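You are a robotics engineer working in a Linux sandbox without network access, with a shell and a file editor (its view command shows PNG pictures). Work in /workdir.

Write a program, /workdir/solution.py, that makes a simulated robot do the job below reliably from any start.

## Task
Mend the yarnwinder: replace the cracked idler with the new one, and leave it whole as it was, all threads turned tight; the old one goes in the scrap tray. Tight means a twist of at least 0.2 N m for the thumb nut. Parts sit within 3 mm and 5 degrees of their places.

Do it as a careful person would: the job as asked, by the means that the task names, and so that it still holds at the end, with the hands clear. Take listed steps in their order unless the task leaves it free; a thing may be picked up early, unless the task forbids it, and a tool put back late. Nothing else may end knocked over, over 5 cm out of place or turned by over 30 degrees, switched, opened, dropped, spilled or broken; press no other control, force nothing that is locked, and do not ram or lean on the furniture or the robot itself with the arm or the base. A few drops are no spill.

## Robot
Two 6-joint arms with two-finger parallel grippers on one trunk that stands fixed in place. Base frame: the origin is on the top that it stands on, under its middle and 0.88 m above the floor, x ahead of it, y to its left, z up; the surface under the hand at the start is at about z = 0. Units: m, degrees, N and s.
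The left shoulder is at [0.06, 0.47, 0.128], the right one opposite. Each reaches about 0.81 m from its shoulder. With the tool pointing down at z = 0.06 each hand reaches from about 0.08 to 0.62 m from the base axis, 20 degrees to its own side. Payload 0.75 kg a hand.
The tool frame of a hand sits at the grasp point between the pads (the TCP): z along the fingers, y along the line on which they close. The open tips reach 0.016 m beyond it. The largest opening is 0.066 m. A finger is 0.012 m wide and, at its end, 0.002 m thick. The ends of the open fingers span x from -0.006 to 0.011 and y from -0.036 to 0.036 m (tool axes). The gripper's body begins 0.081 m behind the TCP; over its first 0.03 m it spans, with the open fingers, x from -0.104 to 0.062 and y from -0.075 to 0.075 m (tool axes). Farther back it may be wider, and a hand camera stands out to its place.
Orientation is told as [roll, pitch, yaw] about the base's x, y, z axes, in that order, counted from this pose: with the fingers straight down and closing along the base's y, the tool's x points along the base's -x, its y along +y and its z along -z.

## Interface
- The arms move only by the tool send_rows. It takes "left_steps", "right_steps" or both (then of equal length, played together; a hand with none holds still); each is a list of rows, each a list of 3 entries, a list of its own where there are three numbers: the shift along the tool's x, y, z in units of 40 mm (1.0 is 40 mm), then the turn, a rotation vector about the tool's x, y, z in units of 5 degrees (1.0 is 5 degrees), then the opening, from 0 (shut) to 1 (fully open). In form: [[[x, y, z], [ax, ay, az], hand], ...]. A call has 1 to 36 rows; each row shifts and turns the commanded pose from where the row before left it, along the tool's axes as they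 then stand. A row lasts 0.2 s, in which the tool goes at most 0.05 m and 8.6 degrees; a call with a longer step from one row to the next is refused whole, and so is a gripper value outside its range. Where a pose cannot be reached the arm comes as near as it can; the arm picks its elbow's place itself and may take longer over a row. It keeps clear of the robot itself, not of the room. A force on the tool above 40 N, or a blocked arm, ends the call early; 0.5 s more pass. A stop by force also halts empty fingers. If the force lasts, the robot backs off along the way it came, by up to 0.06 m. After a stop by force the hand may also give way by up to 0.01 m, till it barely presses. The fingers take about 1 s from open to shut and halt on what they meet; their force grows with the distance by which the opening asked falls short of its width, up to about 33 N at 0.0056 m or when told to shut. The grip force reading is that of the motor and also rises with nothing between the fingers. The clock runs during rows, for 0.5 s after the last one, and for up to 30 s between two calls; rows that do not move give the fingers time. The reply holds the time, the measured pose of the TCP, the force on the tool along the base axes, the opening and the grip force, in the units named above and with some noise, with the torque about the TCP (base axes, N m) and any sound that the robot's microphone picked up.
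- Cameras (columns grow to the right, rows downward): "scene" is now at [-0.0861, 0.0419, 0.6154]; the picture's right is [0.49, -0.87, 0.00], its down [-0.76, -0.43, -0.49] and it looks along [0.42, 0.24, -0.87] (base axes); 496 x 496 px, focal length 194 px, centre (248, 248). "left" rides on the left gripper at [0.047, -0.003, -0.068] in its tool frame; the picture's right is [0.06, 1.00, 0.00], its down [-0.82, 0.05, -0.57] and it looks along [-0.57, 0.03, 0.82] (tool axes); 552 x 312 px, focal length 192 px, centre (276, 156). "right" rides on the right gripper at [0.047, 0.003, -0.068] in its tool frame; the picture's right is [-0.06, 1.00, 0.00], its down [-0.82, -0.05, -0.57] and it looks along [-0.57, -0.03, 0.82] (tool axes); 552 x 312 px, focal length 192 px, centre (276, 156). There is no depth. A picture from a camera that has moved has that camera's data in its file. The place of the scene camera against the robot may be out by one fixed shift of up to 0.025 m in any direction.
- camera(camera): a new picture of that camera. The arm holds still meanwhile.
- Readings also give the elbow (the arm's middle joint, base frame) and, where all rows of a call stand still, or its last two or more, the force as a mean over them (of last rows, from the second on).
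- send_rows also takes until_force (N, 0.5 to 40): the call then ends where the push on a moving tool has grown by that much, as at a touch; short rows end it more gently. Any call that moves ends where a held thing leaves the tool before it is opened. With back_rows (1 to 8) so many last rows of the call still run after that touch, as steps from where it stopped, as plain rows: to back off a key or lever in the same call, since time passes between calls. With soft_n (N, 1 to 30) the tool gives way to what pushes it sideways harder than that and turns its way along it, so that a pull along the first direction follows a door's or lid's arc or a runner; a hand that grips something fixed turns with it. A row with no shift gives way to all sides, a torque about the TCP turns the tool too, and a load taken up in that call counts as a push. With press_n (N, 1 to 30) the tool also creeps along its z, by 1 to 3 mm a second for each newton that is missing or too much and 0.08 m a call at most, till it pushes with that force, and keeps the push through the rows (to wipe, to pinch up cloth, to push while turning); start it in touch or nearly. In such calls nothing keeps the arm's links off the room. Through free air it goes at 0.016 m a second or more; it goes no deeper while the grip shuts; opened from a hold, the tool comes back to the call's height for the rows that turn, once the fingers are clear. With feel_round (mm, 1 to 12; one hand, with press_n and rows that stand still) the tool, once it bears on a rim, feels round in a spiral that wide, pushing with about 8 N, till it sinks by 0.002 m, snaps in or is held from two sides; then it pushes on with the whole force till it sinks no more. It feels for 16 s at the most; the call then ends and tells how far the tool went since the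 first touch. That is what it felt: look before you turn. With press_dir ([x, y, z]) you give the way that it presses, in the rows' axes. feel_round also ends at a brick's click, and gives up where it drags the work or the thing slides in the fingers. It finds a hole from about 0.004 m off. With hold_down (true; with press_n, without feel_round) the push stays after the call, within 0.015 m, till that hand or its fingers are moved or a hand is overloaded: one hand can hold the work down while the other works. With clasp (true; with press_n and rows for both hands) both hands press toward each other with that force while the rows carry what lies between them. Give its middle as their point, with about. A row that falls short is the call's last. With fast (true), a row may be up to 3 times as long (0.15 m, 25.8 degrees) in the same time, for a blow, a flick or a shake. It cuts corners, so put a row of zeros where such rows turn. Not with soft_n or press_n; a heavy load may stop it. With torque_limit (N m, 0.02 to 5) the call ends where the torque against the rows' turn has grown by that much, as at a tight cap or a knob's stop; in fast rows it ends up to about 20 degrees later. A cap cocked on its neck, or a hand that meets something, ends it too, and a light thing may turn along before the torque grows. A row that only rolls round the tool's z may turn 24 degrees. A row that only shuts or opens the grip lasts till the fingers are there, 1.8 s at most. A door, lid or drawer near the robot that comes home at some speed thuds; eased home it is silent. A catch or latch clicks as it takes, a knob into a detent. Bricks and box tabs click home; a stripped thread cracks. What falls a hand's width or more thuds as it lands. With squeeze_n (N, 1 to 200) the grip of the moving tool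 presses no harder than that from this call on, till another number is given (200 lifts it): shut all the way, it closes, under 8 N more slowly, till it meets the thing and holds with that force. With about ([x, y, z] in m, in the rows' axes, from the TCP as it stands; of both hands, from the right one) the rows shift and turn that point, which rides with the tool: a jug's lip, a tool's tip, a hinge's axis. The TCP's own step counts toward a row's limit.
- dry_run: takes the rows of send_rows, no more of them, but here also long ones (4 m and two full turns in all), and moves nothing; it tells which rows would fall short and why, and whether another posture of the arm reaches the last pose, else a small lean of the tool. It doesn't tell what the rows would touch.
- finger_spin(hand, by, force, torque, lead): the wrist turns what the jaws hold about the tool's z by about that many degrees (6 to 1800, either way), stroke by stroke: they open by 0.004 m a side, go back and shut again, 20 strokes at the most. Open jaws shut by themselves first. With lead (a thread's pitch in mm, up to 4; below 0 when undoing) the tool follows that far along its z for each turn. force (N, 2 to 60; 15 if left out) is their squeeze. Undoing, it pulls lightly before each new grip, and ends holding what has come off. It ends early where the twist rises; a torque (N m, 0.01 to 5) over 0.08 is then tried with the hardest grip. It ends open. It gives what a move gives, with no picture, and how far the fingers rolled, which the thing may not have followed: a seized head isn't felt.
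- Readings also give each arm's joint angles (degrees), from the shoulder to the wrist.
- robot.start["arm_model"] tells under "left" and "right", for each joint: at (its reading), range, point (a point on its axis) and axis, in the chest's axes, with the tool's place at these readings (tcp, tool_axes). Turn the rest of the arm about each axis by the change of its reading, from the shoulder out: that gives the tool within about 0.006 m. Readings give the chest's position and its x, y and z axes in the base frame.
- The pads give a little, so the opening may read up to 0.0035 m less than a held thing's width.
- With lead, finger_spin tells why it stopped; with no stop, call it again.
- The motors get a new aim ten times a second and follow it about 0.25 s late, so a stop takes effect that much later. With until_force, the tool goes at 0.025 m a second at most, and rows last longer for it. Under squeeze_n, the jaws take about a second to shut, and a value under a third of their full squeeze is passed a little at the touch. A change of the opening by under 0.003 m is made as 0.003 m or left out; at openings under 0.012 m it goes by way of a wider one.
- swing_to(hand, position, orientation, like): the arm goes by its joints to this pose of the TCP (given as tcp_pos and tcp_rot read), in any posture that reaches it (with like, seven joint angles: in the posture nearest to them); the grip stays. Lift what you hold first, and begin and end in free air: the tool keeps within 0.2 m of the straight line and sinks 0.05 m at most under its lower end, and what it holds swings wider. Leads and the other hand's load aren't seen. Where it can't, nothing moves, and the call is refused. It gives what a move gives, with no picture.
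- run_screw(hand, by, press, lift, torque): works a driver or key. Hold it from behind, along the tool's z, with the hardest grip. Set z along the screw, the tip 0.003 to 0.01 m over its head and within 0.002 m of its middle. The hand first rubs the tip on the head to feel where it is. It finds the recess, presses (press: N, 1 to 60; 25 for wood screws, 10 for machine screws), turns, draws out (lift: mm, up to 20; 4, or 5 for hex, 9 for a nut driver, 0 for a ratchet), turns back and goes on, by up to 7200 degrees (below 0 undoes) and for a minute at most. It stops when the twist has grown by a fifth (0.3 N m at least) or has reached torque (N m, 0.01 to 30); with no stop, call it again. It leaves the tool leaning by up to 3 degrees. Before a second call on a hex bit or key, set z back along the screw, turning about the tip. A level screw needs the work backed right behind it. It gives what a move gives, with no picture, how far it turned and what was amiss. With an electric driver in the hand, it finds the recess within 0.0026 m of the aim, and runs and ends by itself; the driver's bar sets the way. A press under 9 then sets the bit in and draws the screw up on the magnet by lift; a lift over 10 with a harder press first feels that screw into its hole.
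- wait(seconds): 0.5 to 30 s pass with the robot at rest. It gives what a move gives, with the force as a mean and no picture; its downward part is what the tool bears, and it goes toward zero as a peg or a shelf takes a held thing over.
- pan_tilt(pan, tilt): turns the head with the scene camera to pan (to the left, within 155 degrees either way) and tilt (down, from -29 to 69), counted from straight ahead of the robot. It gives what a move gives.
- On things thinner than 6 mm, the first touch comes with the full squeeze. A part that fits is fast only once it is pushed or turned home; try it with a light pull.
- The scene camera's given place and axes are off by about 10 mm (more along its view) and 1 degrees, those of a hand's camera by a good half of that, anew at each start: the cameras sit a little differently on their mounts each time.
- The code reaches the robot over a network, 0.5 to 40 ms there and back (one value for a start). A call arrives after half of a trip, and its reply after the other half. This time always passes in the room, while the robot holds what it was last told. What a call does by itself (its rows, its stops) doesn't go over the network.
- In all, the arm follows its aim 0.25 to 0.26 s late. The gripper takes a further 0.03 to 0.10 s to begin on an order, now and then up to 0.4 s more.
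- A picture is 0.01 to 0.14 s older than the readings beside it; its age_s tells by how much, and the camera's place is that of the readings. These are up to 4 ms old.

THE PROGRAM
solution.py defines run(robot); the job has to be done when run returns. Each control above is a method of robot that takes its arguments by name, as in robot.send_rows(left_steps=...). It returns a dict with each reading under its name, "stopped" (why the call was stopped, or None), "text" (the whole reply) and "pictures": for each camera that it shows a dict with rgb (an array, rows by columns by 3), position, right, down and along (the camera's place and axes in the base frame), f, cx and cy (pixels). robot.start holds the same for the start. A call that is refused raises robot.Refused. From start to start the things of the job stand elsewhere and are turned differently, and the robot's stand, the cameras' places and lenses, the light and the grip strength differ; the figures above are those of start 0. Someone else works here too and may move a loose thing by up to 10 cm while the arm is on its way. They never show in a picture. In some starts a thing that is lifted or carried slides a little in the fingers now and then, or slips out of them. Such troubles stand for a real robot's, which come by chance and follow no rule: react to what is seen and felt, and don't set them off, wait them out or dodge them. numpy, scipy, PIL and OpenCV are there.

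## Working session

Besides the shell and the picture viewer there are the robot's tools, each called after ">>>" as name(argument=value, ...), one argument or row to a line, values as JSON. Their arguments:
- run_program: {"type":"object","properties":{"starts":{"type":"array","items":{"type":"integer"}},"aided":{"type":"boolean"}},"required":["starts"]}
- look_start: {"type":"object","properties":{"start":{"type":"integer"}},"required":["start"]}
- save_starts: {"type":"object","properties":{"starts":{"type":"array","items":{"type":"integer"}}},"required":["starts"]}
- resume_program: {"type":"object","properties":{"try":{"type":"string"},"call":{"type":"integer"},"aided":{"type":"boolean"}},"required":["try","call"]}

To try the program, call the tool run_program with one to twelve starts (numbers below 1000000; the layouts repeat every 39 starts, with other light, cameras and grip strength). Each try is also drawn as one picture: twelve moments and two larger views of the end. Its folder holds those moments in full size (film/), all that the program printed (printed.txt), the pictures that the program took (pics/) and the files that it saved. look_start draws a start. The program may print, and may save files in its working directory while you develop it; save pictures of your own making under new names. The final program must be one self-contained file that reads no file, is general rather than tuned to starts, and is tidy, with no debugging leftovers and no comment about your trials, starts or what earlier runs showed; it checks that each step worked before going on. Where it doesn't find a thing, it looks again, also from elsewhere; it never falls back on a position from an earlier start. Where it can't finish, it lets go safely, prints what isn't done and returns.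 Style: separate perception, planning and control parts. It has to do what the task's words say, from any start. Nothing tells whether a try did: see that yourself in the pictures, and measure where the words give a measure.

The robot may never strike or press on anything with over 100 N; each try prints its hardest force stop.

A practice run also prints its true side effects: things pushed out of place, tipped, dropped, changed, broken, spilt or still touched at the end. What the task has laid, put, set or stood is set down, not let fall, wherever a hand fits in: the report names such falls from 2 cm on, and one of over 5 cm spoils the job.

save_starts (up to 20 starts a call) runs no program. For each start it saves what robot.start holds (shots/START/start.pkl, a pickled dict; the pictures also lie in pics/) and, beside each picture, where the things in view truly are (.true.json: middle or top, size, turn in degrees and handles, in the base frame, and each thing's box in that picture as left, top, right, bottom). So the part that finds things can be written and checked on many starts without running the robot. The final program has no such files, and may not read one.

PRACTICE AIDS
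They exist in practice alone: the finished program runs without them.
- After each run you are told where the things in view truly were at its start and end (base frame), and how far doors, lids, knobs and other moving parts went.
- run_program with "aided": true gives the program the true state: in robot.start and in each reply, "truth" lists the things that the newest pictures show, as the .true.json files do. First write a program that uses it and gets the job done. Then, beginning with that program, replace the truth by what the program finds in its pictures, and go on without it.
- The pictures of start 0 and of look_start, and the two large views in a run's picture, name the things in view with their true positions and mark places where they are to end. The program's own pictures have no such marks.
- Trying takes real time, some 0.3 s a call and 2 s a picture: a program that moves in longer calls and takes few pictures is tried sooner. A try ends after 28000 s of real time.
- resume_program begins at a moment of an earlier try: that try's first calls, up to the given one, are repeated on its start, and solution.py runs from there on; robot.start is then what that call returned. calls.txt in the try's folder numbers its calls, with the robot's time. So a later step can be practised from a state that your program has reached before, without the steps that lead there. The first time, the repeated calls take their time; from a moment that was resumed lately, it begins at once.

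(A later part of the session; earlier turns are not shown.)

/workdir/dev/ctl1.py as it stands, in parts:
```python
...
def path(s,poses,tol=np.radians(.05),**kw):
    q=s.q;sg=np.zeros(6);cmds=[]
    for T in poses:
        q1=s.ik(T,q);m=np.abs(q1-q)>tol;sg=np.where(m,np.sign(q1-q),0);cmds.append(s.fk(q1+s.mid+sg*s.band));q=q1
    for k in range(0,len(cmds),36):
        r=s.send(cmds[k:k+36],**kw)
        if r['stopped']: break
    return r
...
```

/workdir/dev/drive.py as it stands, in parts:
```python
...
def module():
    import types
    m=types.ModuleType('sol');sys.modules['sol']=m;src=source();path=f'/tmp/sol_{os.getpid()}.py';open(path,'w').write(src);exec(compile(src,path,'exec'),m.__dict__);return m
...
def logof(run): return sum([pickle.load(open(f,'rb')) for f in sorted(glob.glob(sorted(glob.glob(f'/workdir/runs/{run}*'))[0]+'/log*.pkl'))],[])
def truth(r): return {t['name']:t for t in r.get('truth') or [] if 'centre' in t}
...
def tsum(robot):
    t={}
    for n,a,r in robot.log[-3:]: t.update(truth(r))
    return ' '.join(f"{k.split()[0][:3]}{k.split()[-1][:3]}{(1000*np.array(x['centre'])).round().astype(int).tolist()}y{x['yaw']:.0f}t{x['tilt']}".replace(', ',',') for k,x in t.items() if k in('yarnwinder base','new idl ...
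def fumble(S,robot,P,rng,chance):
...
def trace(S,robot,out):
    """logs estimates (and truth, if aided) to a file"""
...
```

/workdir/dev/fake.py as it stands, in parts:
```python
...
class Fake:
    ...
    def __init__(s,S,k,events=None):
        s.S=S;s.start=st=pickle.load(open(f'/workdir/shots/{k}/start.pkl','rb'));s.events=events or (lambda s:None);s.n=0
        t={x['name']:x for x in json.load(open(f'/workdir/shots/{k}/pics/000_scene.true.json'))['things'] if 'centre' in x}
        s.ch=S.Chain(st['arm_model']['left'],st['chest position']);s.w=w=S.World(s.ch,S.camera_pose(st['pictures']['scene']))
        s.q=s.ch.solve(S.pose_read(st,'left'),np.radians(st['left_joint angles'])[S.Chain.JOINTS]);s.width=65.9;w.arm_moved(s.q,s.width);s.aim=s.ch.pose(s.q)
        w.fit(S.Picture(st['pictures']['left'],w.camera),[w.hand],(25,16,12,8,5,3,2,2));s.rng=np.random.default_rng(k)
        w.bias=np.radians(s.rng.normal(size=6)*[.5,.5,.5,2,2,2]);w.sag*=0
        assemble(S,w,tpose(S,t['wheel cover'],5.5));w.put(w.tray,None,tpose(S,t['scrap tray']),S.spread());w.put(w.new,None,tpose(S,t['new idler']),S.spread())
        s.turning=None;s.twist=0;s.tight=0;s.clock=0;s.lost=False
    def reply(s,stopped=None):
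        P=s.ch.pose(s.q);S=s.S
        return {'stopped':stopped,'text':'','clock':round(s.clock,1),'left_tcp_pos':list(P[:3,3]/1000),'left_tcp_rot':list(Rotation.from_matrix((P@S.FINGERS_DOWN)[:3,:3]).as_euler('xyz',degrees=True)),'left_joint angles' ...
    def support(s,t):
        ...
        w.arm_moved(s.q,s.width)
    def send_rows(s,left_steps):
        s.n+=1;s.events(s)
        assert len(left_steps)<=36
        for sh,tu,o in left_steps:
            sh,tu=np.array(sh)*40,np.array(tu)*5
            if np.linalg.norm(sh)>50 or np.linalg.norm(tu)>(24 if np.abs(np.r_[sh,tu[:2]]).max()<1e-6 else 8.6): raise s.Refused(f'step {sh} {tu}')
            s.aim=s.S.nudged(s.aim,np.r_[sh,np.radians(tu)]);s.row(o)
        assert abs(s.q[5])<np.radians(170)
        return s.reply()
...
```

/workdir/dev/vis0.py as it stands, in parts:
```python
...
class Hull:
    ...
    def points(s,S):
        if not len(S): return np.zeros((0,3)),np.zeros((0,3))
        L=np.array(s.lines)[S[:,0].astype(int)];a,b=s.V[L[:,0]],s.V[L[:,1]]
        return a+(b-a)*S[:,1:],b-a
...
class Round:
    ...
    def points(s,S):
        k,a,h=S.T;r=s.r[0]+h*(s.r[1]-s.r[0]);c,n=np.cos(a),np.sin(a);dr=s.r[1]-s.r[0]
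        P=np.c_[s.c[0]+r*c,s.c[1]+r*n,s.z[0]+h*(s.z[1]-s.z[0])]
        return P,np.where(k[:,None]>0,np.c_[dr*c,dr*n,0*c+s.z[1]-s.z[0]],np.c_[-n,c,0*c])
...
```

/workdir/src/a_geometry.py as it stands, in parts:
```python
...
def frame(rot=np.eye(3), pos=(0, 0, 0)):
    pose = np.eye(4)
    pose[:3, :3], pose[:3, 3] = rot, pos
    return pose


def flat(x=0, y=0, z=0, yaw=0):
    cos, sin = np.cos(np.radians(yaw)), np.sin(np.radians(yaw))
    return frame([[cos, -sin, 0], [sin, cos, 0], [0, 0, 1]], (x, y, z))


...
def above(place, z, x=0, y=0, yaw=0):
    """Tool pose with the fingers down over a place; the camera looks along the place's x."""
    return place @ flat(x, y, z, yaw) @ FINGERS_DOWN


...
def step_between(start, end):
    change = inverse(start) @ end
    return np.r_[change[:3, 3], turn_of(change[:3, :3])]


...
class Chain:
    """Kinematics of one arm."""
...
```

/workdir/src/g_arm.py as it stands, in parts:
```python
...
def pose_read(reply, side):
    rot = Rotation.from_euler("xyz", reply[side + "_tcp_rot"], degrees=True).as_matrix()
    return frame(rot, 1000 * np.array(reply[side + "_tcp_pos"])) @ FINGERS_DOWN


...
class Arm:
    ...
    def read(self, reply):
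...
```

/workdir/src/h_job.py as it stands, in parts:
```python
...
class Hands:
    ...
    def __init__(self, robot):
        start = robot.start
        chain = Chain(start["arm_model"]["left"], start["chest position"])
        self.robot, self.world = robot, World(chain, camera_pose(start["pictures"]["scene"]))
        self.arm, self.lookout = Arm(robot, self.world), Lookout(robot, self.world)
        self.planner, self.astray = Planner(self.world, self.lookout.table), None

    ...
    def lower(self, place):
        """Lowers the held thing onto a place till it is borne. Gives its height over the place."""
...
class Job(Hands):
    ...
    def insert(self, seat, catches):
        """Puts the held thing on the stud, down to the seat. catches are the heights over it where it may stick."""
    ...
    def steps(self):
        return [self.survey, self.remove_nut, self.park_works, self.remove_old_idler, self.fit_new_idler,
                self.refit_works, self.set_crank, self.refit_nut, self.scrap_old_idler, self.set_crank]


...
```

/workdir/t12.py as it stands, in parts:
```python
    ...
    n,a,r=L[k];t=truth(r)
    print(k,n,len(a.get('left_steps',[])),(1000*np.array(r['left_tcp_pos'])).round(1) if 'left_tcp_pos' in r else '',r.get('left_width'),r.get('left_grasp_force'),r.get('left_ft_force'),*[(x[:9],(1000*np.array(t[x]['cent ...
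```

```bash
cd /workdir; awk '/STEP fit_new/,0' runs/034_start14/trace.txt | grep -v "idler NO" | cut -c1-170 | head -24; echo;  awk '/FUMBLE nut/,/STEP park/' runs/034_start23/trace.txt | cut -c1-170 | head -44
```

```text
[185] STEP fit_new_idler clock None real 1759 yarbas[165,100,59]y-60t0 newidl[223,306,8]y-97t0 whecov[351,260,49]y-85t1 thunut[292,135,7]y63t0 wincra[345,332,88]y-85t0 wi
[185]   route to [216.8 301.  119.5  12.5   0. ] z 51 119 154 154 154 131 rows 10 19 3
[189]   look new idler OK new111/111 han130/165 ag [0.76] d [-1.3 -0.4  0.4 -0. ] tcp [  3.1  -0.  121.9  -0.    0. ]
[190]   route to [215.2 300.7  44.5  12.1   0. ] z 110 45 rows 7
[192] PRINT Beginning anew, because the new idler is not where it was. yarbas[165,100,59]y-60t0 newidl[202,364,8]y-99t0 whecov[351,260,49]y-85t1 thunut[292,135,7]y63t0 wi
[193]   push miss [ 0.1 -0.  -3.6] held z 
[193]   route to [215.2 300.7 119.5  12.1   0. ] z 89 rows 4
[195]   look new idler OK new104/104 han133/165 ag [0.78] d [ 0.2 -0.3  0.1 -0. ] tcp [ 23.1 -61.3 124.5  12.1   0.7]
[196]   route to [193.9 363.1  44.5   5.9   0. ] z 126 114 45 rows 6 7
[199]   look new idler OK new172/172 han133/161 ag [0.79] d [ 1.  -0.3 -0.1  0.1] tcp [-0.1  2.4 45.6  0.1  0.6]
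[204]   settle [-0.3  1.9 -1.2  0.1 -0.1  0.2] droop [ 0.  -0.2 -0.1  0.1 -0.2 -0.1]
[205] PRINT Beginning anew, because the arm was stopped: a pose was out of reach. yarbas[165,100,59]y-60t0 newidl[201,368,8]y-99t0 whecov[351,260,49]y-85t1 thunut[292,135
[206]   push miss [1.3 1.4 4.1] held z 
[206]   route to [194.8 363.1 119.5  21.1   0. ] z 77 119 rows 5 5
[209]   look new idler OK new113/113 han128/154 ag [0.75] d [-0.5  0.4  0.  -0. ] tcp [  1.   -1.4 115.5  -0.    0.8]
[210]   route to [194.1 363.3  44.5  21.    0. ] z 104 rows 6
[211] PRINT Beginning anew, because the arm was stopped: a pose was out of reach. yarbas[165,100,59]y-60t0 newidl[201,368,8]y-99t0 whecov[351,260,49]y-85t1 thunut[292,135
[212]   push miss [1.3 1.  3.5] held z 
[212]   route to [194.1 363.3 119.5  21.    0. ] z 92 rows 4
[214]   look new idler OK new113/113 han135/159 ag [0.77] d [ 0.  0.  0. -0.] tcp [  0.9   1.8 116.1   0.1   0.4]
[215]   route to [194.  363.3  44.5  21.    0. ] z 107 44 rows 7
[216] PRINT Beginning anew, because the arm was stopped: a pose was out of reach. yarbas[165,100,59]y-60t0 newidl[201,368,8]y-99t0 whecov[351,260,49]y-85t1 thunut[292,135
[217]   push miss [1.  2.  3.3] held z 
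[217]   route to [194.  363.3 119.5  21.    0. ] z 98 rows 3

[80] FUMBLE nut [142.  78. 136.] [  1.   1. 136.] yarbas[165,68,59]y-80t0 newidl[230,270,8]y-74t0 whecov[162,84,51]y-80t0 thunut[185,80,69]y64t90 wincra[150,155,87]y-80t1
[80] PRINT Beginning anew, because the nut slipped out of the fingers. yarbas[165,68,59]y-80t0 newidl[230,270,8]y-74t0 whecov[162,84,51]y-80t0 thunut[185,80,69]y64t90 win
[82]   push miss [-0.3  0.2  0.6] held z 
[82]   route to [137.3 121.3 160.  -82.8   0. ] z 179 rows 4 2
[85]   look nut NO nut0/0 han139/161 ag [] d [0. 0. 0. 0.] tcp [-43.9   0.4 160.3  -0.    0.1]
[85]   look nut NO nut0/0 han139/161 ag [] d [0. 0. 0. 0.] tcp [-40.1  77.1 160.3 -82.8   0.1]
[85]   look nut NO nut0/28 han139/161 ag [] d [0. 0. 0. 0.] tcp [-106.6  -15.4  160.3  -82.8    0.1]
[85]   look nut NO nut10/39 han139/161 ag [] d [0. 0. 0. 0.] tcp [-42.4   1.2  98.    0.    0.1]
[85]   look nut NO nut17/34 han139/161 ag [] d [0. 0. 0. 0.] tcp [-29.1  47.4 105.1 -82.8   0.1]
[85]   look nut OK nut7/11 han139/161 ag [0.62] d [-0.3  2.5 -0.1  0. ] tcp [-36.4  61.2 136.4 -82.9   0.1]
[85]   route to [173.9  60.1 171.8 -74.5   0. ] z 172 172 rows 7
[87]   look nut NO nut0/12 han145/161 ag [] d [0. 0. 0. 0.] tcp [ -0.6   0.4 146.9  -0.    0.1]
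[87]   look nut NO nut0/0 han145/161 ag [] d [0. 0. 0. 0.] tcp [  6.8  -7.3 170.9 -74.5   0.1]
[87]   look nut NO nut0/0 han145/161 ag [] d [0. 0. 0. 0.] tcp [  5.8  -8.8 170.9 -74.5   0.1]
[87]   look nut NO nut2/30 han144/160 ag [] d [0. 0. 0. 0.] tcp [ 22.2  30.1 108.6   8.4   0.1]
[87]   look nut NO nut15/30 han145/161 ag [] d [0. 0. 0. 0.] tcp [  7.1 -15.4 115.7 -74.5   0.1]
[87]   look nut NO nut5/12 han145/161 ag [] d [0. 0. 0. 0.] tcp [  7.8  -8.9 146.9 -74.5   0.1]
[87]   look nut NO nut0/0 han145/161 ag [] d [0. 0. 0. 0.] tcp [  6.8  -7.3 170.9 -74.5   0.1]
[87]   look nut NO nut0/0 han145/161 ag [] d [0. 0. 0. 0.] tcp [  5.8  -8.8 170.9 -74.5   0.1]
[87]   look nut NO nut19/39 han145/161 ag [] d [0. 0. 0. 0.] tcp [  7.1 -15.4 115.7 -74.5   0.1]
[87]   look nut NO nut5/8 han145/161 ag [] d [0. 0. 0. 0.] tcp [  7.8  -8.9 146.9 -74.5   0.1]
[87]   look nut NO nut0/0 han145/161 ag [] d [0. 0. 0. 0.] tcp [ -97.4 -145.3  166.9  -74.5    0.1]
[87]   route to [160.5 108.3 240.  -74.5   0. ] z 182 240 rows 6 5
[90]   look nut NO nut1/6 han135/161 ag [] d [0. 0. 0. 0.] tcp [-49.9  -1.  216.8  -0.1   0.2]
[90]   look nut NO nut0/0 han135/161 ag [] d [0. 0. 0. 0.] tcp [-13.4  46.8 240.8 -74.5   0.2]
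[90]   look nut NO nut0/13 han135/161 ag [] d [0. 0. 0. 0.] tcp [-82.  -44.  240.8 -74.5   0.2]
[90]   look nut NO nut2/16 han135/161 ag [] d [0. 0. 0. 0.] tcp [-26.4  21.4 178.5   8.4   0.1]
[90]   look nut NO nut6/16 han135/161 ag [] d [0. 0. 0. 0.] tcp [ -9.5  32.7 185.7 -74.5   0.2]
[90]   look nut NO nut6/8 han135/161 ag [] d [0. 0. 0. 0.] tcp [-12.3  40.7 216.8 -74.5   0.2]
[90]   look nut NO nut0/0 han135/161 ag [] d [0. 0. 0. 0.] tcp [-13.4  46.8 240.8 -74.5   0.2]
[90]   look nut NO nut0/13 han135/161 ag [] d [0. 0. 0. 0.] tcp [-82.  -44.  240.8 -74.5   0.2]
[90]   look nut OK nut9/16 han135/161 ag [0.41] d [-0.1 -1.9 -3.   0.2] tcp [-16.   28.8 189.2 -74.7   2.5]
[91]   route to [170.5  74.8  98.2 -74.6   2.7] z 241 205 134 rows 4 12
[94]   look nut NO nut20/39 han156/156 ag [] d [0. 0. 0. 0.] tcp [-0.3  0.  45.7 -0.1  0.2]
[94] PRINT Beginning anew, because the nut is not where it was. yarbas[165,68,59]y-80t0 newidl[230,270,8]y-74t0 whecov[162,84,51]y-80t0 thunut[185,80,69]y64t90 wincra[150
[95]   push miss [-0.5  0.8 -0.3] held z 
[95]   route to [173.1  77.1 173.1 -74.6   2.7] z 139 rows 4
[97]   look nut NO nut12/25 han146/154 ag [] d [0. 0. 0. 0.] tcp [  0.1  -0.1 121.5  -0.1   0.2]
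[97]   look nut NO nut0/0 han147/155 ag [] d [0. 0. 0. 0.] tcp [  6.7  16.1 173.6 -74.7   2.7]
[97]   look nut NO nut0/0 han147/155 ag [] d [0. 0. 0. 0.] tcp [  7.2  16.1 173.6 -74.7   2.7]
[97]   look nut NO nut6/33 han147/155 ag [] d [0. 0. 0. 0.] tcp [  6.1  31.1 111.3   8.2   2.7]
[97]   look nut NO nut12/31 han147/155 ag [] d [0. 0. 0. 0.] tcp [  5.1   1.5 118.5 -74.7   2.7]
[97]   look nut OK nut7/9 han145/153 ag [0.33] d [-1.3 10.9 -0.6  0. ] tcp [  8.    0.7 150.2 -74.7   2.8]
[98]   route to [165.1  75.3  70.  -75.1   0. ] z 177 117 rows 2 9
```

```bash
cd /workdir; python3 - <<'E'
import sys; sys.path.insert(0,'dev')
from drive import *
L=logof('034_start14')
for k in (197,198,200,201,202,203,204,205,211):
    r=L[k][2];print(k,L[k][0],r['left_tcp_pos'],r['left_tcp_rot'],r['left_joint angles'],r['text'].split('head pan')[-1][20:400].replace('\n',' | '))
print(L[0][2]['arm_model']['left']['range'])
L=logof('034_start9')
for k in range(93,101):
    r=L[k][2];t=truth(r);print(k,L[k][0],len(L[k][1].get('left_steps',[])),r.get('left_tcp_pos'),r.get('left_tcp_rot'),r.get('left_width'),r.get('left_ft_force'),[(t[n]['centre'],t[n]['yaw'],t[n]['tilt']) for n in('thumb nut','yarnwinder base')],r['text'].split('head pan')[-1][20:200].replace('\n',' | ') if L[k][0]!='camera' else '')
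E
```

```text
197 send_rows [0.1994, 0.3645, 0.1286] [-1.5, -1.4, 8.1] [37.0, -34.6, 0.0, 140.2, 0.1, 72.4, 45.0] 
198 send_rows [0.1992, 0.3665, 0.0451] [-0.7, -0.8, 8.1] [36.7, -24.3, 0.0, 151.4, -0.1, 51.9, 44.8] 
200 send_rows [0.1999, 0.365, 0.042] [-0.7, -0.8, 8.1] [37.0, -23.4, 0.0, 151.6, -0.1, 50.8, 45.1] 
201 send_rows [0.1998, 0.3651, 0.0417] [-0.7, -0.8, 8.1] [37.0, -23.4, 0.0, 151.7, -0.1, 50.7, 45.1] 
202 send_rows [0.2002, 0.3659, 0.0413] [-0.6, -0.8, 8.2] [36.7, -23.4, 0.0, 151.7, -0.1, 50.7, 44.9] 
203 send_rows [0.2009, 0.3665, 0.0435] [-1.2, -1.3, 7.7] [36.3, -24.4, 0.0, 151.9, 0.0, 50.7, 44.0] 
204 send_rows [0.2013, 0.3663, 0.0423] [-1.2, -1.3, 7.8] [36.4, -23.9, 0.0, 151.9, 0.0, 50.3, 44.1] 
205 send_rows [0.2019, 0.3656, 0.04] [-1.3, -1.4, 7.8] [36.4, -23.4, 0.0, 152.1, 0.0, 49.5, 44.1] 
211 send_rows [0.1989, 0.3659, 0.0558] [-0.2, -0.2, 23.1] [36.9, -25.4, 0.0, 149.7, 0.0, 55.5, 59.9] 
[[-175.0, 175.0], [-104.0, 70.0], [0.0, 0.0], [2.0, 178.0], [-175.0, 175.0], [-105.0, 126.0], [-175.0, 175.0]]
93 camera 0 None None None None [([0.172, 0.079, 0.069], 25.0, 0), ([0.168, 0.069, 0.059], -108.0, 0)] 
94 send_rows 1 [0.1842, 0.0881, 0.0846] [0.6, 4.5, -111.2] 0.036 [-4.2, 14.5, -2.2] [([0.172, 0.079, 0.069], 25.0, 0), ([0.168, 0.069, 0.059], -108.0, 0)] 
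95 send_rows 1 [0.184, 0.0882, 0.0837] [0.6, 4.5, -111.5] 0.036 [1.7, -7.6, 2.5] [([0.172, 0.079, 0.069], 25.0, 0), ([0.168, 0.069, 0.059], -108.0, 0)] 
96 send_rows 1 [0.1839, 0.0884, 0.0836] [0.5, 4.6, -111.8] 0.036 [-1.2, 1.2, -2.1] [([0.172, 0.079, 0.069], 25.0, 0), ([0.168, 0.069, 0.059], -108.0, 0)] 
97 send_rows 1 [0.1842, 0.0886, 0.0836] [-1.0, 4.6, -130.9] 0.036 [-0.6, 0.9, -0.4] [([0.172, 0.079, 0.069], 25.0, 0), ([0.168, 0.069, 0.059], -108.0, 0)] 
98 send_rows 36 [0.1889, 0.094, 0.0851] [0.8, 5.5, -110.7] 0.0 [-1.4, 7.0, -2.1] [([0.17, 0.068, 0.069], 1.0, 0), ([0.167, 0.058, 0.059], -105.0, 0)] stopped in row 18 (left hand): the held thing left the tool; the commanded pose is now the measured one
99 send_rows 4 [0.1891, 0.0924, 0.1193] [1.4, 4.5, -111.5] 0.0 [0.1, -0.4, -8.7] [([0.17, 0.068, 0.069], 1.0, 0), ([0.167, 0.058, 0.059], -105.0, 0)] 
100 send_rows 6 [0.1848, 0.0877, 0.1894] [1.6, 3.3, -111.1] 0.0 [1.2, -0.9, -9.0] [([0.17, 0.068, 0.069], 1.0, 0), ([0.167, 0.058, 0.059], -105.0, 0)] 
```

```bash
cd /workdir; python3 - <<'E'
import sys; sys.path.insert(0,'dev')
from drive import *
L=logof('034_start14')
for k in (204,205,211):
    r=L[k][2];print([l for l in r['text'].split('\n') if 'reach' in l or 'allow' in l or 'short' in l])
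m=L[0][2]['arm_model']['left'];print(m['point'],m['axis'],m['tcp'],m['at'])
E
cat > solution.py <<'E'
import sys; sys.path.insert(0,'/workdir/dev')
from drive import *
S=module()
def run(robot):
    st=robot.start;ch=S.Chain(st['arm_model']['left'],st['chest position']);P=S.pose_read(st,'left');sh=ch.points[0,:2]
    def test(goal):
        mid=goal.copy();mid[2,3]=250
        rows=[];a=P
        for g in (mid,goal):
            s=S.step_between(a,g);rows.append([(s[:3]/40).tolist(),(np.degrees(s[3:])/5).tolist(),1.]);a=g
        return robot.dry_run(left_steps=rows)['text']
    first=True
    for bearing in (-40,):
      for turn in (-90,-45,0,45,90):
        for lean in (0,15):
          out=''
          for r in (120,140,160,170,180,190,200):
            xy=sh+r*np.array([np.cos(np.radians(bearing)),np.sin(np.radians(bearing))])
            base=S.flat(*xy,18,bearing)@S.frame(S.Rotation.from_euler('y',lean,degrees=True).as_matrix())
            t=test(S.above(base,0,yaw=turn))
            if first or r==200 and turn==0 and lean==0: print(t[:600]);first=False
            out+='x' if 'row 2' in t or 'short' in t and 'no row' not in t.lower() else '.'
          print(bearing,turn,lean,out)
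E
```

```text
["left joints allow a turn about the tool's z of: [220.0, -130.0]"]
["left hand out of reach, approached as far as the arm can: row 1 (row 1: the arm would meet the robot's body; short by 0.005 m and 0.0 degrees)", "left joints allow a turn about the tool's z of: [80.0, 0.0]"]
["left hand out of reach, approached as far as the arm can: row 5 (row 5: the arm would meet the robot's body; short by 0.003 m and 0.0 degrees)", "left joints allow a turn about the tool's z of: [120.0, 0.0]"]
[[0.06, 0.47, -0.048], [0.06, 0.47, 0.0], [0.06, 0.47, 0.0], [0.039, 0.4849, 0.3048], [0.1885, 0.3788, 0.3848], [0.2632, 0.3257, 0.4247], [0.2626, 0.3261, 0.32]] [[0.0, 0.0, -1.0], [0.5789, 0.8154, 0.0], [0.0, 0.0, 0.0], [0.5789, 0.8154, 0.0], [-0.7474, 0.5306, -0.3998], [0.579, 0.8153, -0.0003], [0.0057, -0.0037, 1.0]] [0.2622, 0.3265, 0.225] [35.37, -16.06, 0.01, 82.49, 0.02, 113.95, 35.27]
```

>>> run_program(
  starts=[14],
  aided=true,
)

```text
start 14: the program ran to its end; ended at 2 s after 70 calls; force stops 0; side effects: none; picture: runs/035_start14/film.png
truly, at the start (base frame, m): yarnwinder base middle [0.165, 0.1, 0.059], turned -60.0 degrees; new idler middle [0.223, 0.306, 0.008], turned -97.0 degrees; wheel cover middle [0.157, 0.114, 0.051], turned -60.0 degrees; thumb nut middle [0.16, 0.109, 0.062], turned -60.0 degrees; winder crank middle [0.122, 0.177, 0.087], turned -60.0 degrees; winding cone middle [0.183, 0.069, 0.099], turned -60.0 degrees; scrap tray top [0.36, 0.27, 0.004], turned -105.0 degrees; bag sealer plug middle [0.393, -0.57, 0.085], turned -90.0 degrees; kitchen scale tare button middle [0.214, -0.425, 0.019], slid to -0.0 (shut 0.0, open 0.002); kitchen scale middle [0.3, -0.37, 0.009], turned -90.0 degrees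; stapler arm middle [0.25, 0.499, 0.041], turned to -0.0 degrees (shut 0.0, open 9.0); scrap tray middle [0.36, 0.27, 0.014], turned -105.0 degrees; stapler middle [0.25, 0.5, 0.016], turned -90.0 degrees; bag sealer cord middle [0.256, -0.704, 0.007]; weaving frame base middle [0.558, -0.462, 0.053], turned -97.0 degrees; yarnwinder leaflet middle [0.53, 0.145, 0.133], turned -90.0 degrees
truly, at the end (base frame, m): yarnwinder base middle [0.165, 0.1, 0.059], turned -60.0 degrees; new idler middle [0.223, 0.306, 0.008], turned -97.0 degrees; wheel cover middle [0.157, 0.114, 0.051], turned -60.0 degrees; thumb nut middle [0.16, 0.109, 0.062], turned -60.0 degrees; winder crank middle [0.122, 0.177, 0.087], turned -60.0 degrees; winding cone middle [0.183, 0.069, 0.099], turned -60.0 degrees; scrap tray top [0.36, 0.27, 0.004], turned -105.0 degrees; bag sealer plug middle [0.393, -0.57, 0.085], turned -90.0 degrees; kitchen scale tare button middle [0.214, -0.425, 0.019], slid to -0.0 (shut 0.0, open 0.002); kitchen scale middle [0.3, -0.37, 0.009], turned -90.0 degrees; stapler arm middle [0.25, 0.499, 0.041], turned to -0.0 degrees (shut 0.0, open 9.0); scrap tray middle [0.36, 0.27, 0.014], turned -105.0 degrees; stapler middle [0.25, 0.5, 0.016], turned -90.0 degrees; bag sealer cord middle [0.256, -0.704, 0.007]; weaving frame base middle [0.558, -0.462, 0.053], turned -97.0 degrees; yarnwinder leaflet middle [0.53, 0.145, 0.133], turned -90.0 degrees
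truly, parts that move: kitchen scale tare button slides from 0 (shut) to 2 (open) mm: -0 at the start, -0 to -0 on the way, -0 at the end; stapler arm turns from 0 (shut) to 9 (open) degrees: -0 at the start, -0 to -0 on the way, -0 at the end
left hand would fall short: row 2 (row 2: the arm would meet the robot's body; short by 0.082 m and 0.0 degrees; no clear posture reaches the last pose from here)
-40 -90 0 xxxx...
-40 -90 15 xx.....
-40 -45 0 xxxx...
-40 -45 15 xx.....
every row is in reach
-40 0 0 x......
-40 0 15 x......
-40 45 0 xxxx...
-40 45 15 xx.....
-40 90 0 xxxx...
-40 90 15 xxx....
```

```bash
cd /workdir; cat > solution.py <<'E'
import sys; sys.path.insert(0,'/workdir/dev')
from drive import *
S=module()
def run(robot):
    st=robot.start;ch=S.Chain(st['arm_model']['left'],st['chest position']);P=S.pose_read(st,'left');sh=ch.points[0,:2]
    def test(goal):
        mid=goal.copy();mid[2,3]=250
        rows=[];a=P
        for g in (mid,goal):
            s=S.step_between(a,g);rows.append([(s[:3]/40).tolist(),(np.degrees(s[3:])/5).tolist(),1.]);a=g
        return 'every row' in robot.dry_run(left_steps=rows)['text']
    turns=(-120,-90,-60,-45,-30,-20,-10,0,10,20,30,45,60,90,120);print(turns)
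    for bearing,z,lean in ((-40,18,0),(-10,18,0),(-70,18,0),(-40,60,0),(-40,120,0),(-40,180,0),(-40,18,25)):
        out=[]
        for turn in turns if lean==0 else (0,):
            lo,hi=60,260
            while hi-lo>5:
                r=(lo+hi)/2
                xy=sh+r*np.array([np.cos(np.radians(bearing)),np.sin(np.radians(bearing))])
                base=S.flat(*xy,z,bearing)@S.frame(S.Rotation.from_euler('y',lean,degrees=True).as_matrix())
                if test(S.above(base,0,yaw=turn)): hi=r
                else: lo=r
            out.append(round(hi))
        print(bearing,z,lean,out)
E
```

```text
(no output)
```

>>> run_program(
  starts=[14],
  aided=true,
)

```text
start 14: the program ran to its end; ended at 14 s after 546 calls; force stops 0; side effects: none; picture: runs/036_start14/film.png
truly, at the start (base frame, m): yarnwinder base middle [0.165, 0.1, 0.059], turned -60.0 degrees; new idler middle [0.223, 0.306, 0.008], turned -97.0 degrees; wheel cover middle [0.157, 0.114, 0.051], turned -60.0 degrees; thumb nut middle [0.16, 0.109, 0.062], turned -60.0 degrees; winder crank middle [0.122, 0.177, 0.087], turned -60.0 degrees; winding cone middle [0.183, 0.069, 0.099], turned -60.0 degrees; scrap tray top [0.36, 0.27, 0.004], turned -105.0 degrees; bag sealer plug middle [0.393, -0.57, 0.085], turned -90.0 degrees; kitchen scale tare button middle [0.214, -0.425, 0.019], slid to -0.0 (shut 0.0, open 0.002); kitchen scale middle [0.3, -0.37, 0.009], turned -90.0 degrees; stapler arm middle [0.25, 0.499, 0.041], turned to -0.0 degrees (shut 0.0, open 9.0); scrap tray middle [0.36, 0.27, 0.014], turned -105.0 degrees; stapler middle [0.25, 0.5, 0.016], turned -90.0 degrees; bag sealer cord middle [0.256, -0.704, 0.007]; weaving frame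 base middle [0.558, -0.462, 0.053], turned -97.0 degrees; yarnwinder leaflet middle [0.53, 0.145, 0.133], turned -90.0 degrees
truly, at the end (base frame, m): yarnwinder base middle [0.165, 0.1, 0.059], turned -60.0 degrees; new idler middle [0.223, 0.306, 0.008], turned -97.0 degrees; wheel cover middle [0.157, 0.114, 0.051], turned -60.0 degrees; thumb nut middle [0.16, 0.109, 0.062], turned -60.0 degrees; winder crank middle [0.122, 0.177, 0.087], turned -60.0 degrees; winding cone middle [0.183, 0.069, 0.099], turned -60.0 degrees; scrap tray top [0.36, 0.27, 0.004], turned -105.0 degrees; bag sealer plug middle [0.393, -0.57, 0.085], turned -90.0 degrees; kitchen scale tare button middle [0.214, -0.425, 0.019], slid to -0.0 (shut 0.0, open 0.002); kitchen scale middle [0.3, -0.37, 0.009], turned -90.0 degrees; stapler arm middle [0.25, 0.499, 0.041], turned to -0.0 degrees (shut 0.0, open 9.0); scrap tray middle [0.36, 0.27, 0.014], turned -105.0 degrees; stapler middle [0.25, 0.5, 0.016], turned -90.0 degrees; bag sealer cord middle [0.256, -0.704, 0.007]; weaving frame base middle [0.558, -0.462, 0.053], turned -97.0 degrees; yarnwinder leaflet middle [0.53, 0.145, 0.133], turned -90.0 degrees
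truly, parts that move: kitchen scale tare button slides from 0 (shut) to 2 (open) mm: -0 at the start, -0 to -0 on the way, -0 at the end; stapler arm turns from 0 (shut) to 9 (open) degrees: -0 at the start, -0 to -0 on the way, -0 at the end
(-120, -90, -60, -45, -30, -20, -10, 0, 10, 20, 30, 45, 60, 90, 120)
-40 18 0 [182, 176, 185, 176, 157, 148, 138, 135, 144, 154, 163, 176, 182, 176, 182]
-10 18 0 [172, 176, 176, 172, 163, 154, 144, 138, 141, 151, 160, 166, 172, 172, 179]
-70 18 0 [260, 169, 166, 163, 160, 151, 141, 135, 141, 151, 163, 172, 172, 169, 166]
-40 60 0 [169, 166, 166, 157, 141, 135, 129, 126, 132, 138, 148, 160, 169, 166, 163]
-40 120 0 [88, 98, 98, 94, 85, 82, 76, 66, 72, 79, 85, 91, 94, 101, 94]
-40 180 0 [63, 63, 63, 63, 63, 63, 63, 63, 63, 63, 63, 63, 63, 63, 63]
-40 18 25 [126]
```

```bash
cd /workdir; python3 - <<'E'
import sys; sys.path.insert(0,'dev')
from drive import *
import re
wr=lambda a:(a+180)%360-180
for k in (17,23,22,18,16,20,1):
    L=logof(f'034_start{k}/');steps={int(m[1]):m[2] for m in re.finditer(r'\[(\d+)\] STEP (\w+)',open(f'runs/034_start{k}/trace.txt').read())}
    out=[];last=(0,0)
    for i,(n,a,r) in enumerate(L):
        t=truth(r)
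        if i in steps: out.append('|'+steps[i][:9])
        if all(x in t for x in('wheel cover','winding cone','winder crank')):
            c=(wr(t['winding cone']['yaw']-t['wheel cover']['yaw']),wr(t['winder crank']['yaw']-t['wheel cover']['yaw']))
            if max(abs(c[0]-last[0]),abs(c[1]-last[1]))>=2: out.append(f'{i}:{c[0]:.0f}/{c[1]:.0f}');last=c
    print(k,' '.join(out))
E
```

```text
17 
23 
22 
18 
16 
20 
1 
```

```bash
cd /workdir && ls && wc -l src/*.py && cat src/a_geometry.py src/b_models.py
```

```text
dev
mont.py
pics
plot.py
runs
shots
solution.py
src
start0
t1.py
t10.py
t11.py
t12.py
t13.py
t14.py
t15.py
t16.py
t17.py
t18.py
t2.py
t3.py
t4.py
t5.py
t6.py
t7.py
t8.py
t9.py
v
  140 src/a_geometry.py
  179 src/b_models.py
  129 src/c_pictures.py
  224 src/d_world.py
  160 src/e_lookout.py
  142 src/f_planner.py
  114 src/g_arm.py
  391 src/h_job.py
 1479 total
"""Mends the yarnwinder with the left arm.

The thumb nut comes off, the wheel cover is lifted together with the wheels, crank and cone (the
"works") and stood on the scrap tray, the idlers are swapped, and all goes back in reverse order.

Lengths are in mm and poses are 4 x 4 matrices. The winder's frame has its origin on the table under
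the idler's stud, with x toward the cone.
"""
import contextlib
import itertools
from collections import namedtuple

import cv2
import numpy as np
from scipy.spatial import ConvexHull
from scipy.spatial.transform import Rotation


class Failed(Exception):
    """A step could not be done."""


class Upset(Failed):
    """Something is not as expected, and the step has to begin anew."""


# ======================================================================================================
# Geometry
# ======================================================================================================

FINGERS_DOWN = np.diag([-1.0, 1.0, -1.0, 1.0])


def frame(rot=np.eye(3), pos=(0, 0, 0)):
    pose = np.eye(4)
    pose[:3, :3], pose[:3, 3] = rot, pos
    return pose


def flat(x=0, y=0, z=0, yaw=0):
    cos, sin = np.cos(np.radians(yaw)), np.sin(np.radians(yaw))
    return frame([[cos, -sin, 0], [sin, cos, 0], [0, 0, 1]], (x, y, z))


def yaw_of(pose):
    return np.degrees(np.arctan2(pose[1, 0], pose[0, 0]))


def tilt_of(pose):
    return np.degrees(np.arccos(np.clip(pose[2, 2], -1, 1)))


def levelled(pose):
    """The pose on the table right under this one."""
    return flat(pose[0, 3], pose[1, 3], 0, yaw_of(pose))


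def above(place, z, x=0, y=0, yaw=0):
    """Tool pose with the fingers down over a place; the camera looks along the place's x."""
    return place @ flat(x, y, z, yaw) @ FINGERS_DOWN


def place_under(tool):
    return levelled(tool @ FINGERS_DOWN)


def wrapped(angle):
    return (angle + 180) % 360 - 180


def inverse(pose):
    return frame(pose[:3, :3].T, -pose[:3, :3].T @ pose[:3, 3])


def carried(pose, points):
    return np.asarray(points) @ pose[:3, :3].T + pose[:3, 3]


def turn_of(rot):
    return Rotation.from_matrix(rot).as_rotvec()


def nudged(pose, step):
    """The pose after a shift and a turn (rotation vector) in its own axes."""
    return pose @ frame(Rotation.from_rotvec(step[3:]).as_matrix(), step[:3])


def step_between(start, end):
    change = inverse(start) @ end
    return np.r_[change[:3, 3], turn_of(change[:3, :3])]


def line_between(start, end, shift, turn=5.0):
    """Poses on the straight way to end, at most shift mm and turn degrees apart."""
    step = step_between(start, end)
    count = int(np.ceil(max(1, np.linalg.norm(step[:3]) / shift, np.degrees(np.linalg.norm(step[3:])) / turn)))
    return [nudged(start, step * k / count) for k in range(1, count + 1)]


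def grid(xs, ys):
    return np.stack(np.meshgrid(xs, ys), -1).reshape(-1, 2)


class Chain:
    """Kinematics of one arm."""

    JOINTS = [0, 1, 3, 4, 5, 6]

    def __init__(self, model, chest):
        self.rest = np.radians(model["at"])[self.JOINTS]
        self.points = 1000 * (np.array(model["point"])[self.JOINTS] + chest)
        self.axes = np.array(model["axis"], float)[self.JOINTS]
        self.axes /= np.linalg.norm(self.axes, axis=1, keepdims=True)
        self.tool = frame(Rotation.from_matrix(np.transpose(model["tool_axes"])).as_matrix(),
                          1000 * (np.array(model["tcp"]) + chest))

    def forward(self, joints):
        """The tool's pose, and each joint's twist (velocity at the origin, axis) as a column."""
        link, twists = np.eye(4), []
        turns = Rotation.from_rotvec(self.axes * (joints - self.rest)[:, None]).as_matrix()
        for point, axis, turn in zip(self.points, self.axes, turns):
            twists.append((carried(link, point), link[:3, :3] @ axis))
            link = link @ frame(turn, point - turn @ point)
        points, axes = np.transpose(twists, (1, 0, 2))
        return link @ self.tool, np.c_[np.cross(points, axes), axes].T

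    def pose(self, joints):
        return self.forward(joints)[0]

    def solve(self, goal, joints):
        for _ in range(30):
            pose, twists = self.forward(joints)
            turn = turn_of(goal[:3, :3] @ pose[:3, :3].T)
            step = np.linalg.solve(twists, np.r_[goal[:3, 3] - pose[:3, 3] - np.cross(turn, pose[:3, 3]), turn])
            joints = joints + step / max(1, 3 * np.abs(step).max())
            if np.abs(step).max() < 1e-5:
                return joints
        raise Upset("a pose is out of the arm's reach")


# ======================================================================================================
# Perception: shapes and colours of the things
# ======================================================================================================

PAINTS = {
    "any": (128, 128, 128), "table": (95, 165, 152), "base": (64, 100, 118), "base side": (46, 84, 96),
    "cover": (163, 174, 145), "cover side": (126, 143, 116), "cone": (146, 164, 147), "red": (160, 68, 66),
    "red side": (96, 45, 40), "knob": (150, 145, 100), "brass": (100, 84, 32), "black": (34, 42, 38),
    "hole": (62, 68, 54), "white": (195, 216, 201), "brown": (82, 69, 49), "yellow": (172, 173, 116),
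    "tray": (108, 51, 49), "brass side": (92, 92, 44),
}
SCATTER = {"brass": (1.4, 2.5, 1.6), "brass side": (2, 2, 1.8)}     # where a paint varies more than most
PAINT = {name: index for index, name in enumerate(PAINTS)}


class Hull:
    """A convex solid. Its lines, pairs of end points, are the edges to look for in a picture."""

    rough = 0.15            # how far its edges may lie off the true ones

    def __init__(self, corners, side, top=None, lines=()):
        self.corners, self.lines = np.array(corners, float), np.array(lines, float).reshape(-1, 2, 3)
        self.planes = np.unique(ConvexHull(self.corners).equations.round(6), axis=0)
        self.side, self.top = PAINT[side], PAINT[top or side]

    def hit(self, eye, rays):
        slope = rays @ self.planes[:, :3].T
        depth = -(self.planes[:, :3] @ eye + self.planes[:, 3]) / np.where(slope == 0, 1e-12, slope)
        entry = np.where(slope < 0, depth, -np.inf)
        near, far = entry.max(1), np.where(slope >= 0, depth, np.inf).min(1)
        paint = np.where(self.planes[entry.argmax(1), 2] > 0.7, self.top, self.side)
        return np.where((near < far) & (near > 0), near, np.inf), paint

    def edges(self, eye, spacing):
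        """Points on the edges, each with its tangent."""
        return np.vstack([np.zeros((0, 6))] + [points_along(start, end, spacing) for start, end in self.lines])


class Round:
    """An upright cylinder or cone frustum. edges names those to look for: foot, top and sides."""

    def __init__(self, x, heights, radii, side, top=None, edges="foot top sides", rough=Hull.rough):
        self.rough = rough
        self.x, self.heights, self.radii = x, np.array(heights, float), np.ones(2) * radii
        self.side, self.top, self.sought = PAINT[side], PAINT[top or side], edges.split()
        self.taper = (self.radii[1] - self.radii[0]) / (self.heights[1] - self.heights[0])
        self.corners = np.vstack([self.rim(end, 12)[:, :3] for end in (0, 1)])

    def rim(self, end, count):
        angles = np.arange(count) * 2 * np.pi / count
        cos, sin, radius = np.cos(angles), np.sin(angles), self.radii[end]
        return np.c_[self.x + radius * cos, radius * sin, np.full(count, self.heights[end]), -sin, cos, 0 * cos]

    def hit(self, eye, rays):
        off, radius = eye[:2] - (self.x, 0), self.radii[0] + self.taper * (eye[2] - self.heights[0])
        a = (rays[:, :2] ** 2).sum(1) - (self.taper * rays[:, 2]) ** 2
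        b = rays[:, :2] @ off - radius * self.taper * rays[:, 2]
        end = int(eye[2] > self.heights[1])
        with np.errstate(all="ignore"):
            wall = (-b - np.sqrt(b * b - a * (off @ off - radius ** 2))) / a
            z = eye[2] + wall * rays[:, 2]
            wall = np.where((wall > 0) & (z >= self.heights[0]) & (z <= self.heights[1]), wall, np.inf)
            cap = (self.heights[end] - eye[2]) / rays[:, 2]
            inside = np.linalg.norm(off + cap[:, None] * rays[:, :2], axis=1) < self.radii[end]
            cap = np.where(inside & (cap > 0), cap, np.inf)
        return np.minimum(wall, cap), np.where(cap < wall, self.top, self.side)

    def edges(self, eye, spacing):
        """Points on the rims and on the outline as seen from eye, each with its tangent."""
        found = [self.rim(end, max(12, int(2 * np.pi * self.radii[end] / spacing)))
                 for end, name in enumerate(("foot", "top")) if name in self.sought]
        off, radius = eye[:2] - (self.x, 0), self.radii[0] + self.taper * (eye[2] - self.heights[0])
        if "sides" in self.sought and np.linalg.norm(off) > abs(radius):
            for angle in np.arctan2(off[1], off[0]) + np.array([-1, 1]) * np.arccos(radius / np.linalg.norm(off)):
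                ends = np.c_[self.x + self.radii * np.cos(angle), self.radii * np.sin(angle), self.heights]
                found.append(points_along(*ends, spacing))
        return np.vstack([np.zeros((0, 6))] + found)


class Squashed:
    """A soft solid, pressed narrower along y."""

    def __init__(self, solid, factor):
        self.solid, self.scale, self.rough = solid, np.array([1, factor, 1]), solid.rough
        self.corners = solid.corners * self.scale

    def hit(self, eye, rays):
        return self.solid.hit(eye / self.scale, rays / self.scale)

    def edges(self, eye, spacing):
        return self.solid.edges(eye / self.scale, spacing) * np.tile(self.scale, 2)


def points_along(start, end, spacing):
    count = max(1, int(np.linalg.norm(end - start) / spacing))
    return np.c_[start + np.outer((np.arange(count) + 0.5) / count, end - start), np.tile(end - start, (count, 1))]


def box(xs, ys, zs, side, top=None, lines=None):
    corners = list(itertools.product(xs, ys, zs))
    if lines is None:
        lines = [(corners[k], corners[k | bit]) for k in range(8) for bit in (1, 2, 4) if not k & bit]
    return Hull(corners, side, top, lines)


def spot(x, z, radius, paint):
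    """A round patch or hole in a level face."""
    return Round(x, (z, z + 0.05), radius, paint, edges="top")


def idler_shape(tyre, hub):
    return [Round(0, (0, 1.1), (26, 27), tyre, edges=""), Round(0, (1.1, 14), 27, tyre),
            Round(0, (14, 15.5), (27, 25), tyre, edges=""), spot(0, 15.5, 18.5, hub), spot(0, 15.55, 5.6, "hole")]


def tray_shape():
    solids = [box((-45, 45), (-32, 32), (0, TRAY_FLOOR), "tray", lines=())]
    for yaw in (0, 90, 180, 270):
        foot, rim, half = (36, 37.5, 48) if yaw % 180 else (49.4, 49.9, 35.5)
        faces = [(foot, 0), (rim, 28)]
        corners = [(x - inward, y, z) for x, z in faces for inward in (0, 4) for y in (-half, half)]
        lines = [((x, 10 - half, z), (x, half - 10, z)) for x, z in faces]
        solids.append(Hull(carried(flat(yaw=yaw), corners), "tray", lines=carried(flat(yaw=yaw), lines)))
    return solids


def finger_shape(width):
    """Both fingers in the tool's frame, at this opening."""
    blade = np.array([(6.2, -0.1, 16.85), (-3.5, -0.1, 16.85), (-26.9, 6.4, -47), (6.2, 2.2, 16.85),
                      (15.5, 22.8, -30), (-3.5, 2.2, 16.85), (-26.9, 25, -47), (15.5, 5, -30), (14, 7, -60),
                      (14, 25, -60)])
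    knuckle = np.array([(x, y, z) for x, z in ((14, -28), (24, -41), (28, -50), (26, -60), (8, -60)) for y in (5, 24)])
    rail = np.array(list(itertools.product((-20, 20), (0, 75 - width / 2), (-81, -60))))
    solids = []
    for side in (-1, 1):
        corners, *others = [(part + (1.8, width / 2, 0)) * (1, side, 1) for part in (blade, knuckle, rail)]
        solids.append(Hull(corners, "black", lines=corners[[(0, 1), (1, 2), (3, 4)], :]))
        solids += [Hull(part, "any") for part in others]
    return solids


DRIVE_X, SPINDLE_X = -55.4, 47.0    # the shafts, along the winder
BASE_TOP, IDLER_SEAT, STUD_TOP, COVER_FOOT, COVER_TOP = 24.0, 27.0, 66.5, 46.0, 55.0
SHAFT_FOOT, THREAD_TOP, STUD_SHOULDER, TRAY_FLOOR = 9.0, 62.3, 54.0, 4.0
SEATS = {"nut": THREAD_TOP, "old idler": IDLER_SEAT, "new idler": IDLER_SEAT}       # where they rest loose on the stud

SHAPES = {
    "base": [box((-109.5, 130.5), (-48, 48), (0, BASE_TOP), "base side", "base"),
             box((-101.2, -90), (-27, 27), (BASE_TOP, 45.8), "base side", "base"),
             box((79.1, 90.5), (-27, 27), (BASE_TOP, 45.8), "base side", "base"),
             spot(DRIVE_X, BASE_TOP, 4.4, "black"), spot(SPINDLE_X, BASE_TOP, 4.4, "black"),
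             Round(0, (BASE_TOP, 26.2), 9, "brass", edges="foot top"),
             Round(0, (26.2, STUD_SHOULDER), 4, "any", edges=""), Round(0, (STUD_SHOULDER, STUD_TOP), 3, "any", edges=""),
             Round(115, (BASE_TOP, 100), 2, "any", edges=""), Round(115, (100, 117), 8, "any", edges="")],
    "cover": [box((-101.5, 90.5), (-27, 27), (COVER_FOOT, COVER_TOP), "cover side", "cover"), spot(0, COVER_TOP, 5.7, "hole")],
    "crank": [Round(0, (SHAFT_FOOT, 27), 4, "any", edges=""), Round(0, (27, 43), 27, "any", edges=""),
              Round(0, (56, 86), 11, "red side", "red"), box((-55.5, 0), (-7, 7), (80, 86), "red side", "red"),
              Round(-47.5, (86, 115), 8.1, "knob", edges="sides")],
    "cone": [Round(0, (SHAFT_FOOT, 27), 4, "any", edges=""), Round(0, (27, 43), 19, "any", edges=""),
             Round(0, (57, 60), 24, "cone", edges="top"), Round(0, (60, 65), (24, 17.6), "cone", edges=""),
             Round(0, (65, 136), (17.6, 14.55), "cone"), Round(0, (136, 140.5), (14.55, 12.3), "cone", edges="top")],
    "nut": [Round(0, (0, 3.6), 9, "any", edges=""), Round(0, (3.6, 13.5), 13.4, "brass side", "brass", rough=0.6),
            Round(0, (13.5, 13.55), 4.3, "any", edges="")],
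    "old idler": idler_shape("brown", "yellow"),
    "new idler": idler_shape("black", "white"),
    "tray": tray_shape(),
}

PERIODS = {"tray": 180, "nut": 1, "cone": 1, "old idler": 1, "new idler": 1}    # degrees; 1 for what is round

FULL_OPENING = 66.0
Grip = namedtuple("Grip", "x z width opening weight")   # the TCP in the thing's frame, the held width, the opening, N
GRIPS = {"nut": Grip(0, 21, 26.5, 0.54, 0.5), "cover": Grip(-12.4, 61.5, 53, 1, 4.4), "crank": Grip(0, 88, 21, 0.6, 0),
         "old idler": Grip(1.6, 19.5, 50, 1, 0.4), "new idler": Grip(1.6, 19.5, 50, 1, 0.4)}

CAMERA_MOUNT = frame(Rotation.from_matrix([[0.0599, -0.817, -0.5735], [0.9982, 0.0491, 0.0343],
                                           [0.0002, -0.5745, 0.8185]]).as_matrix(), (48.5, -3.2, -68.7))
```

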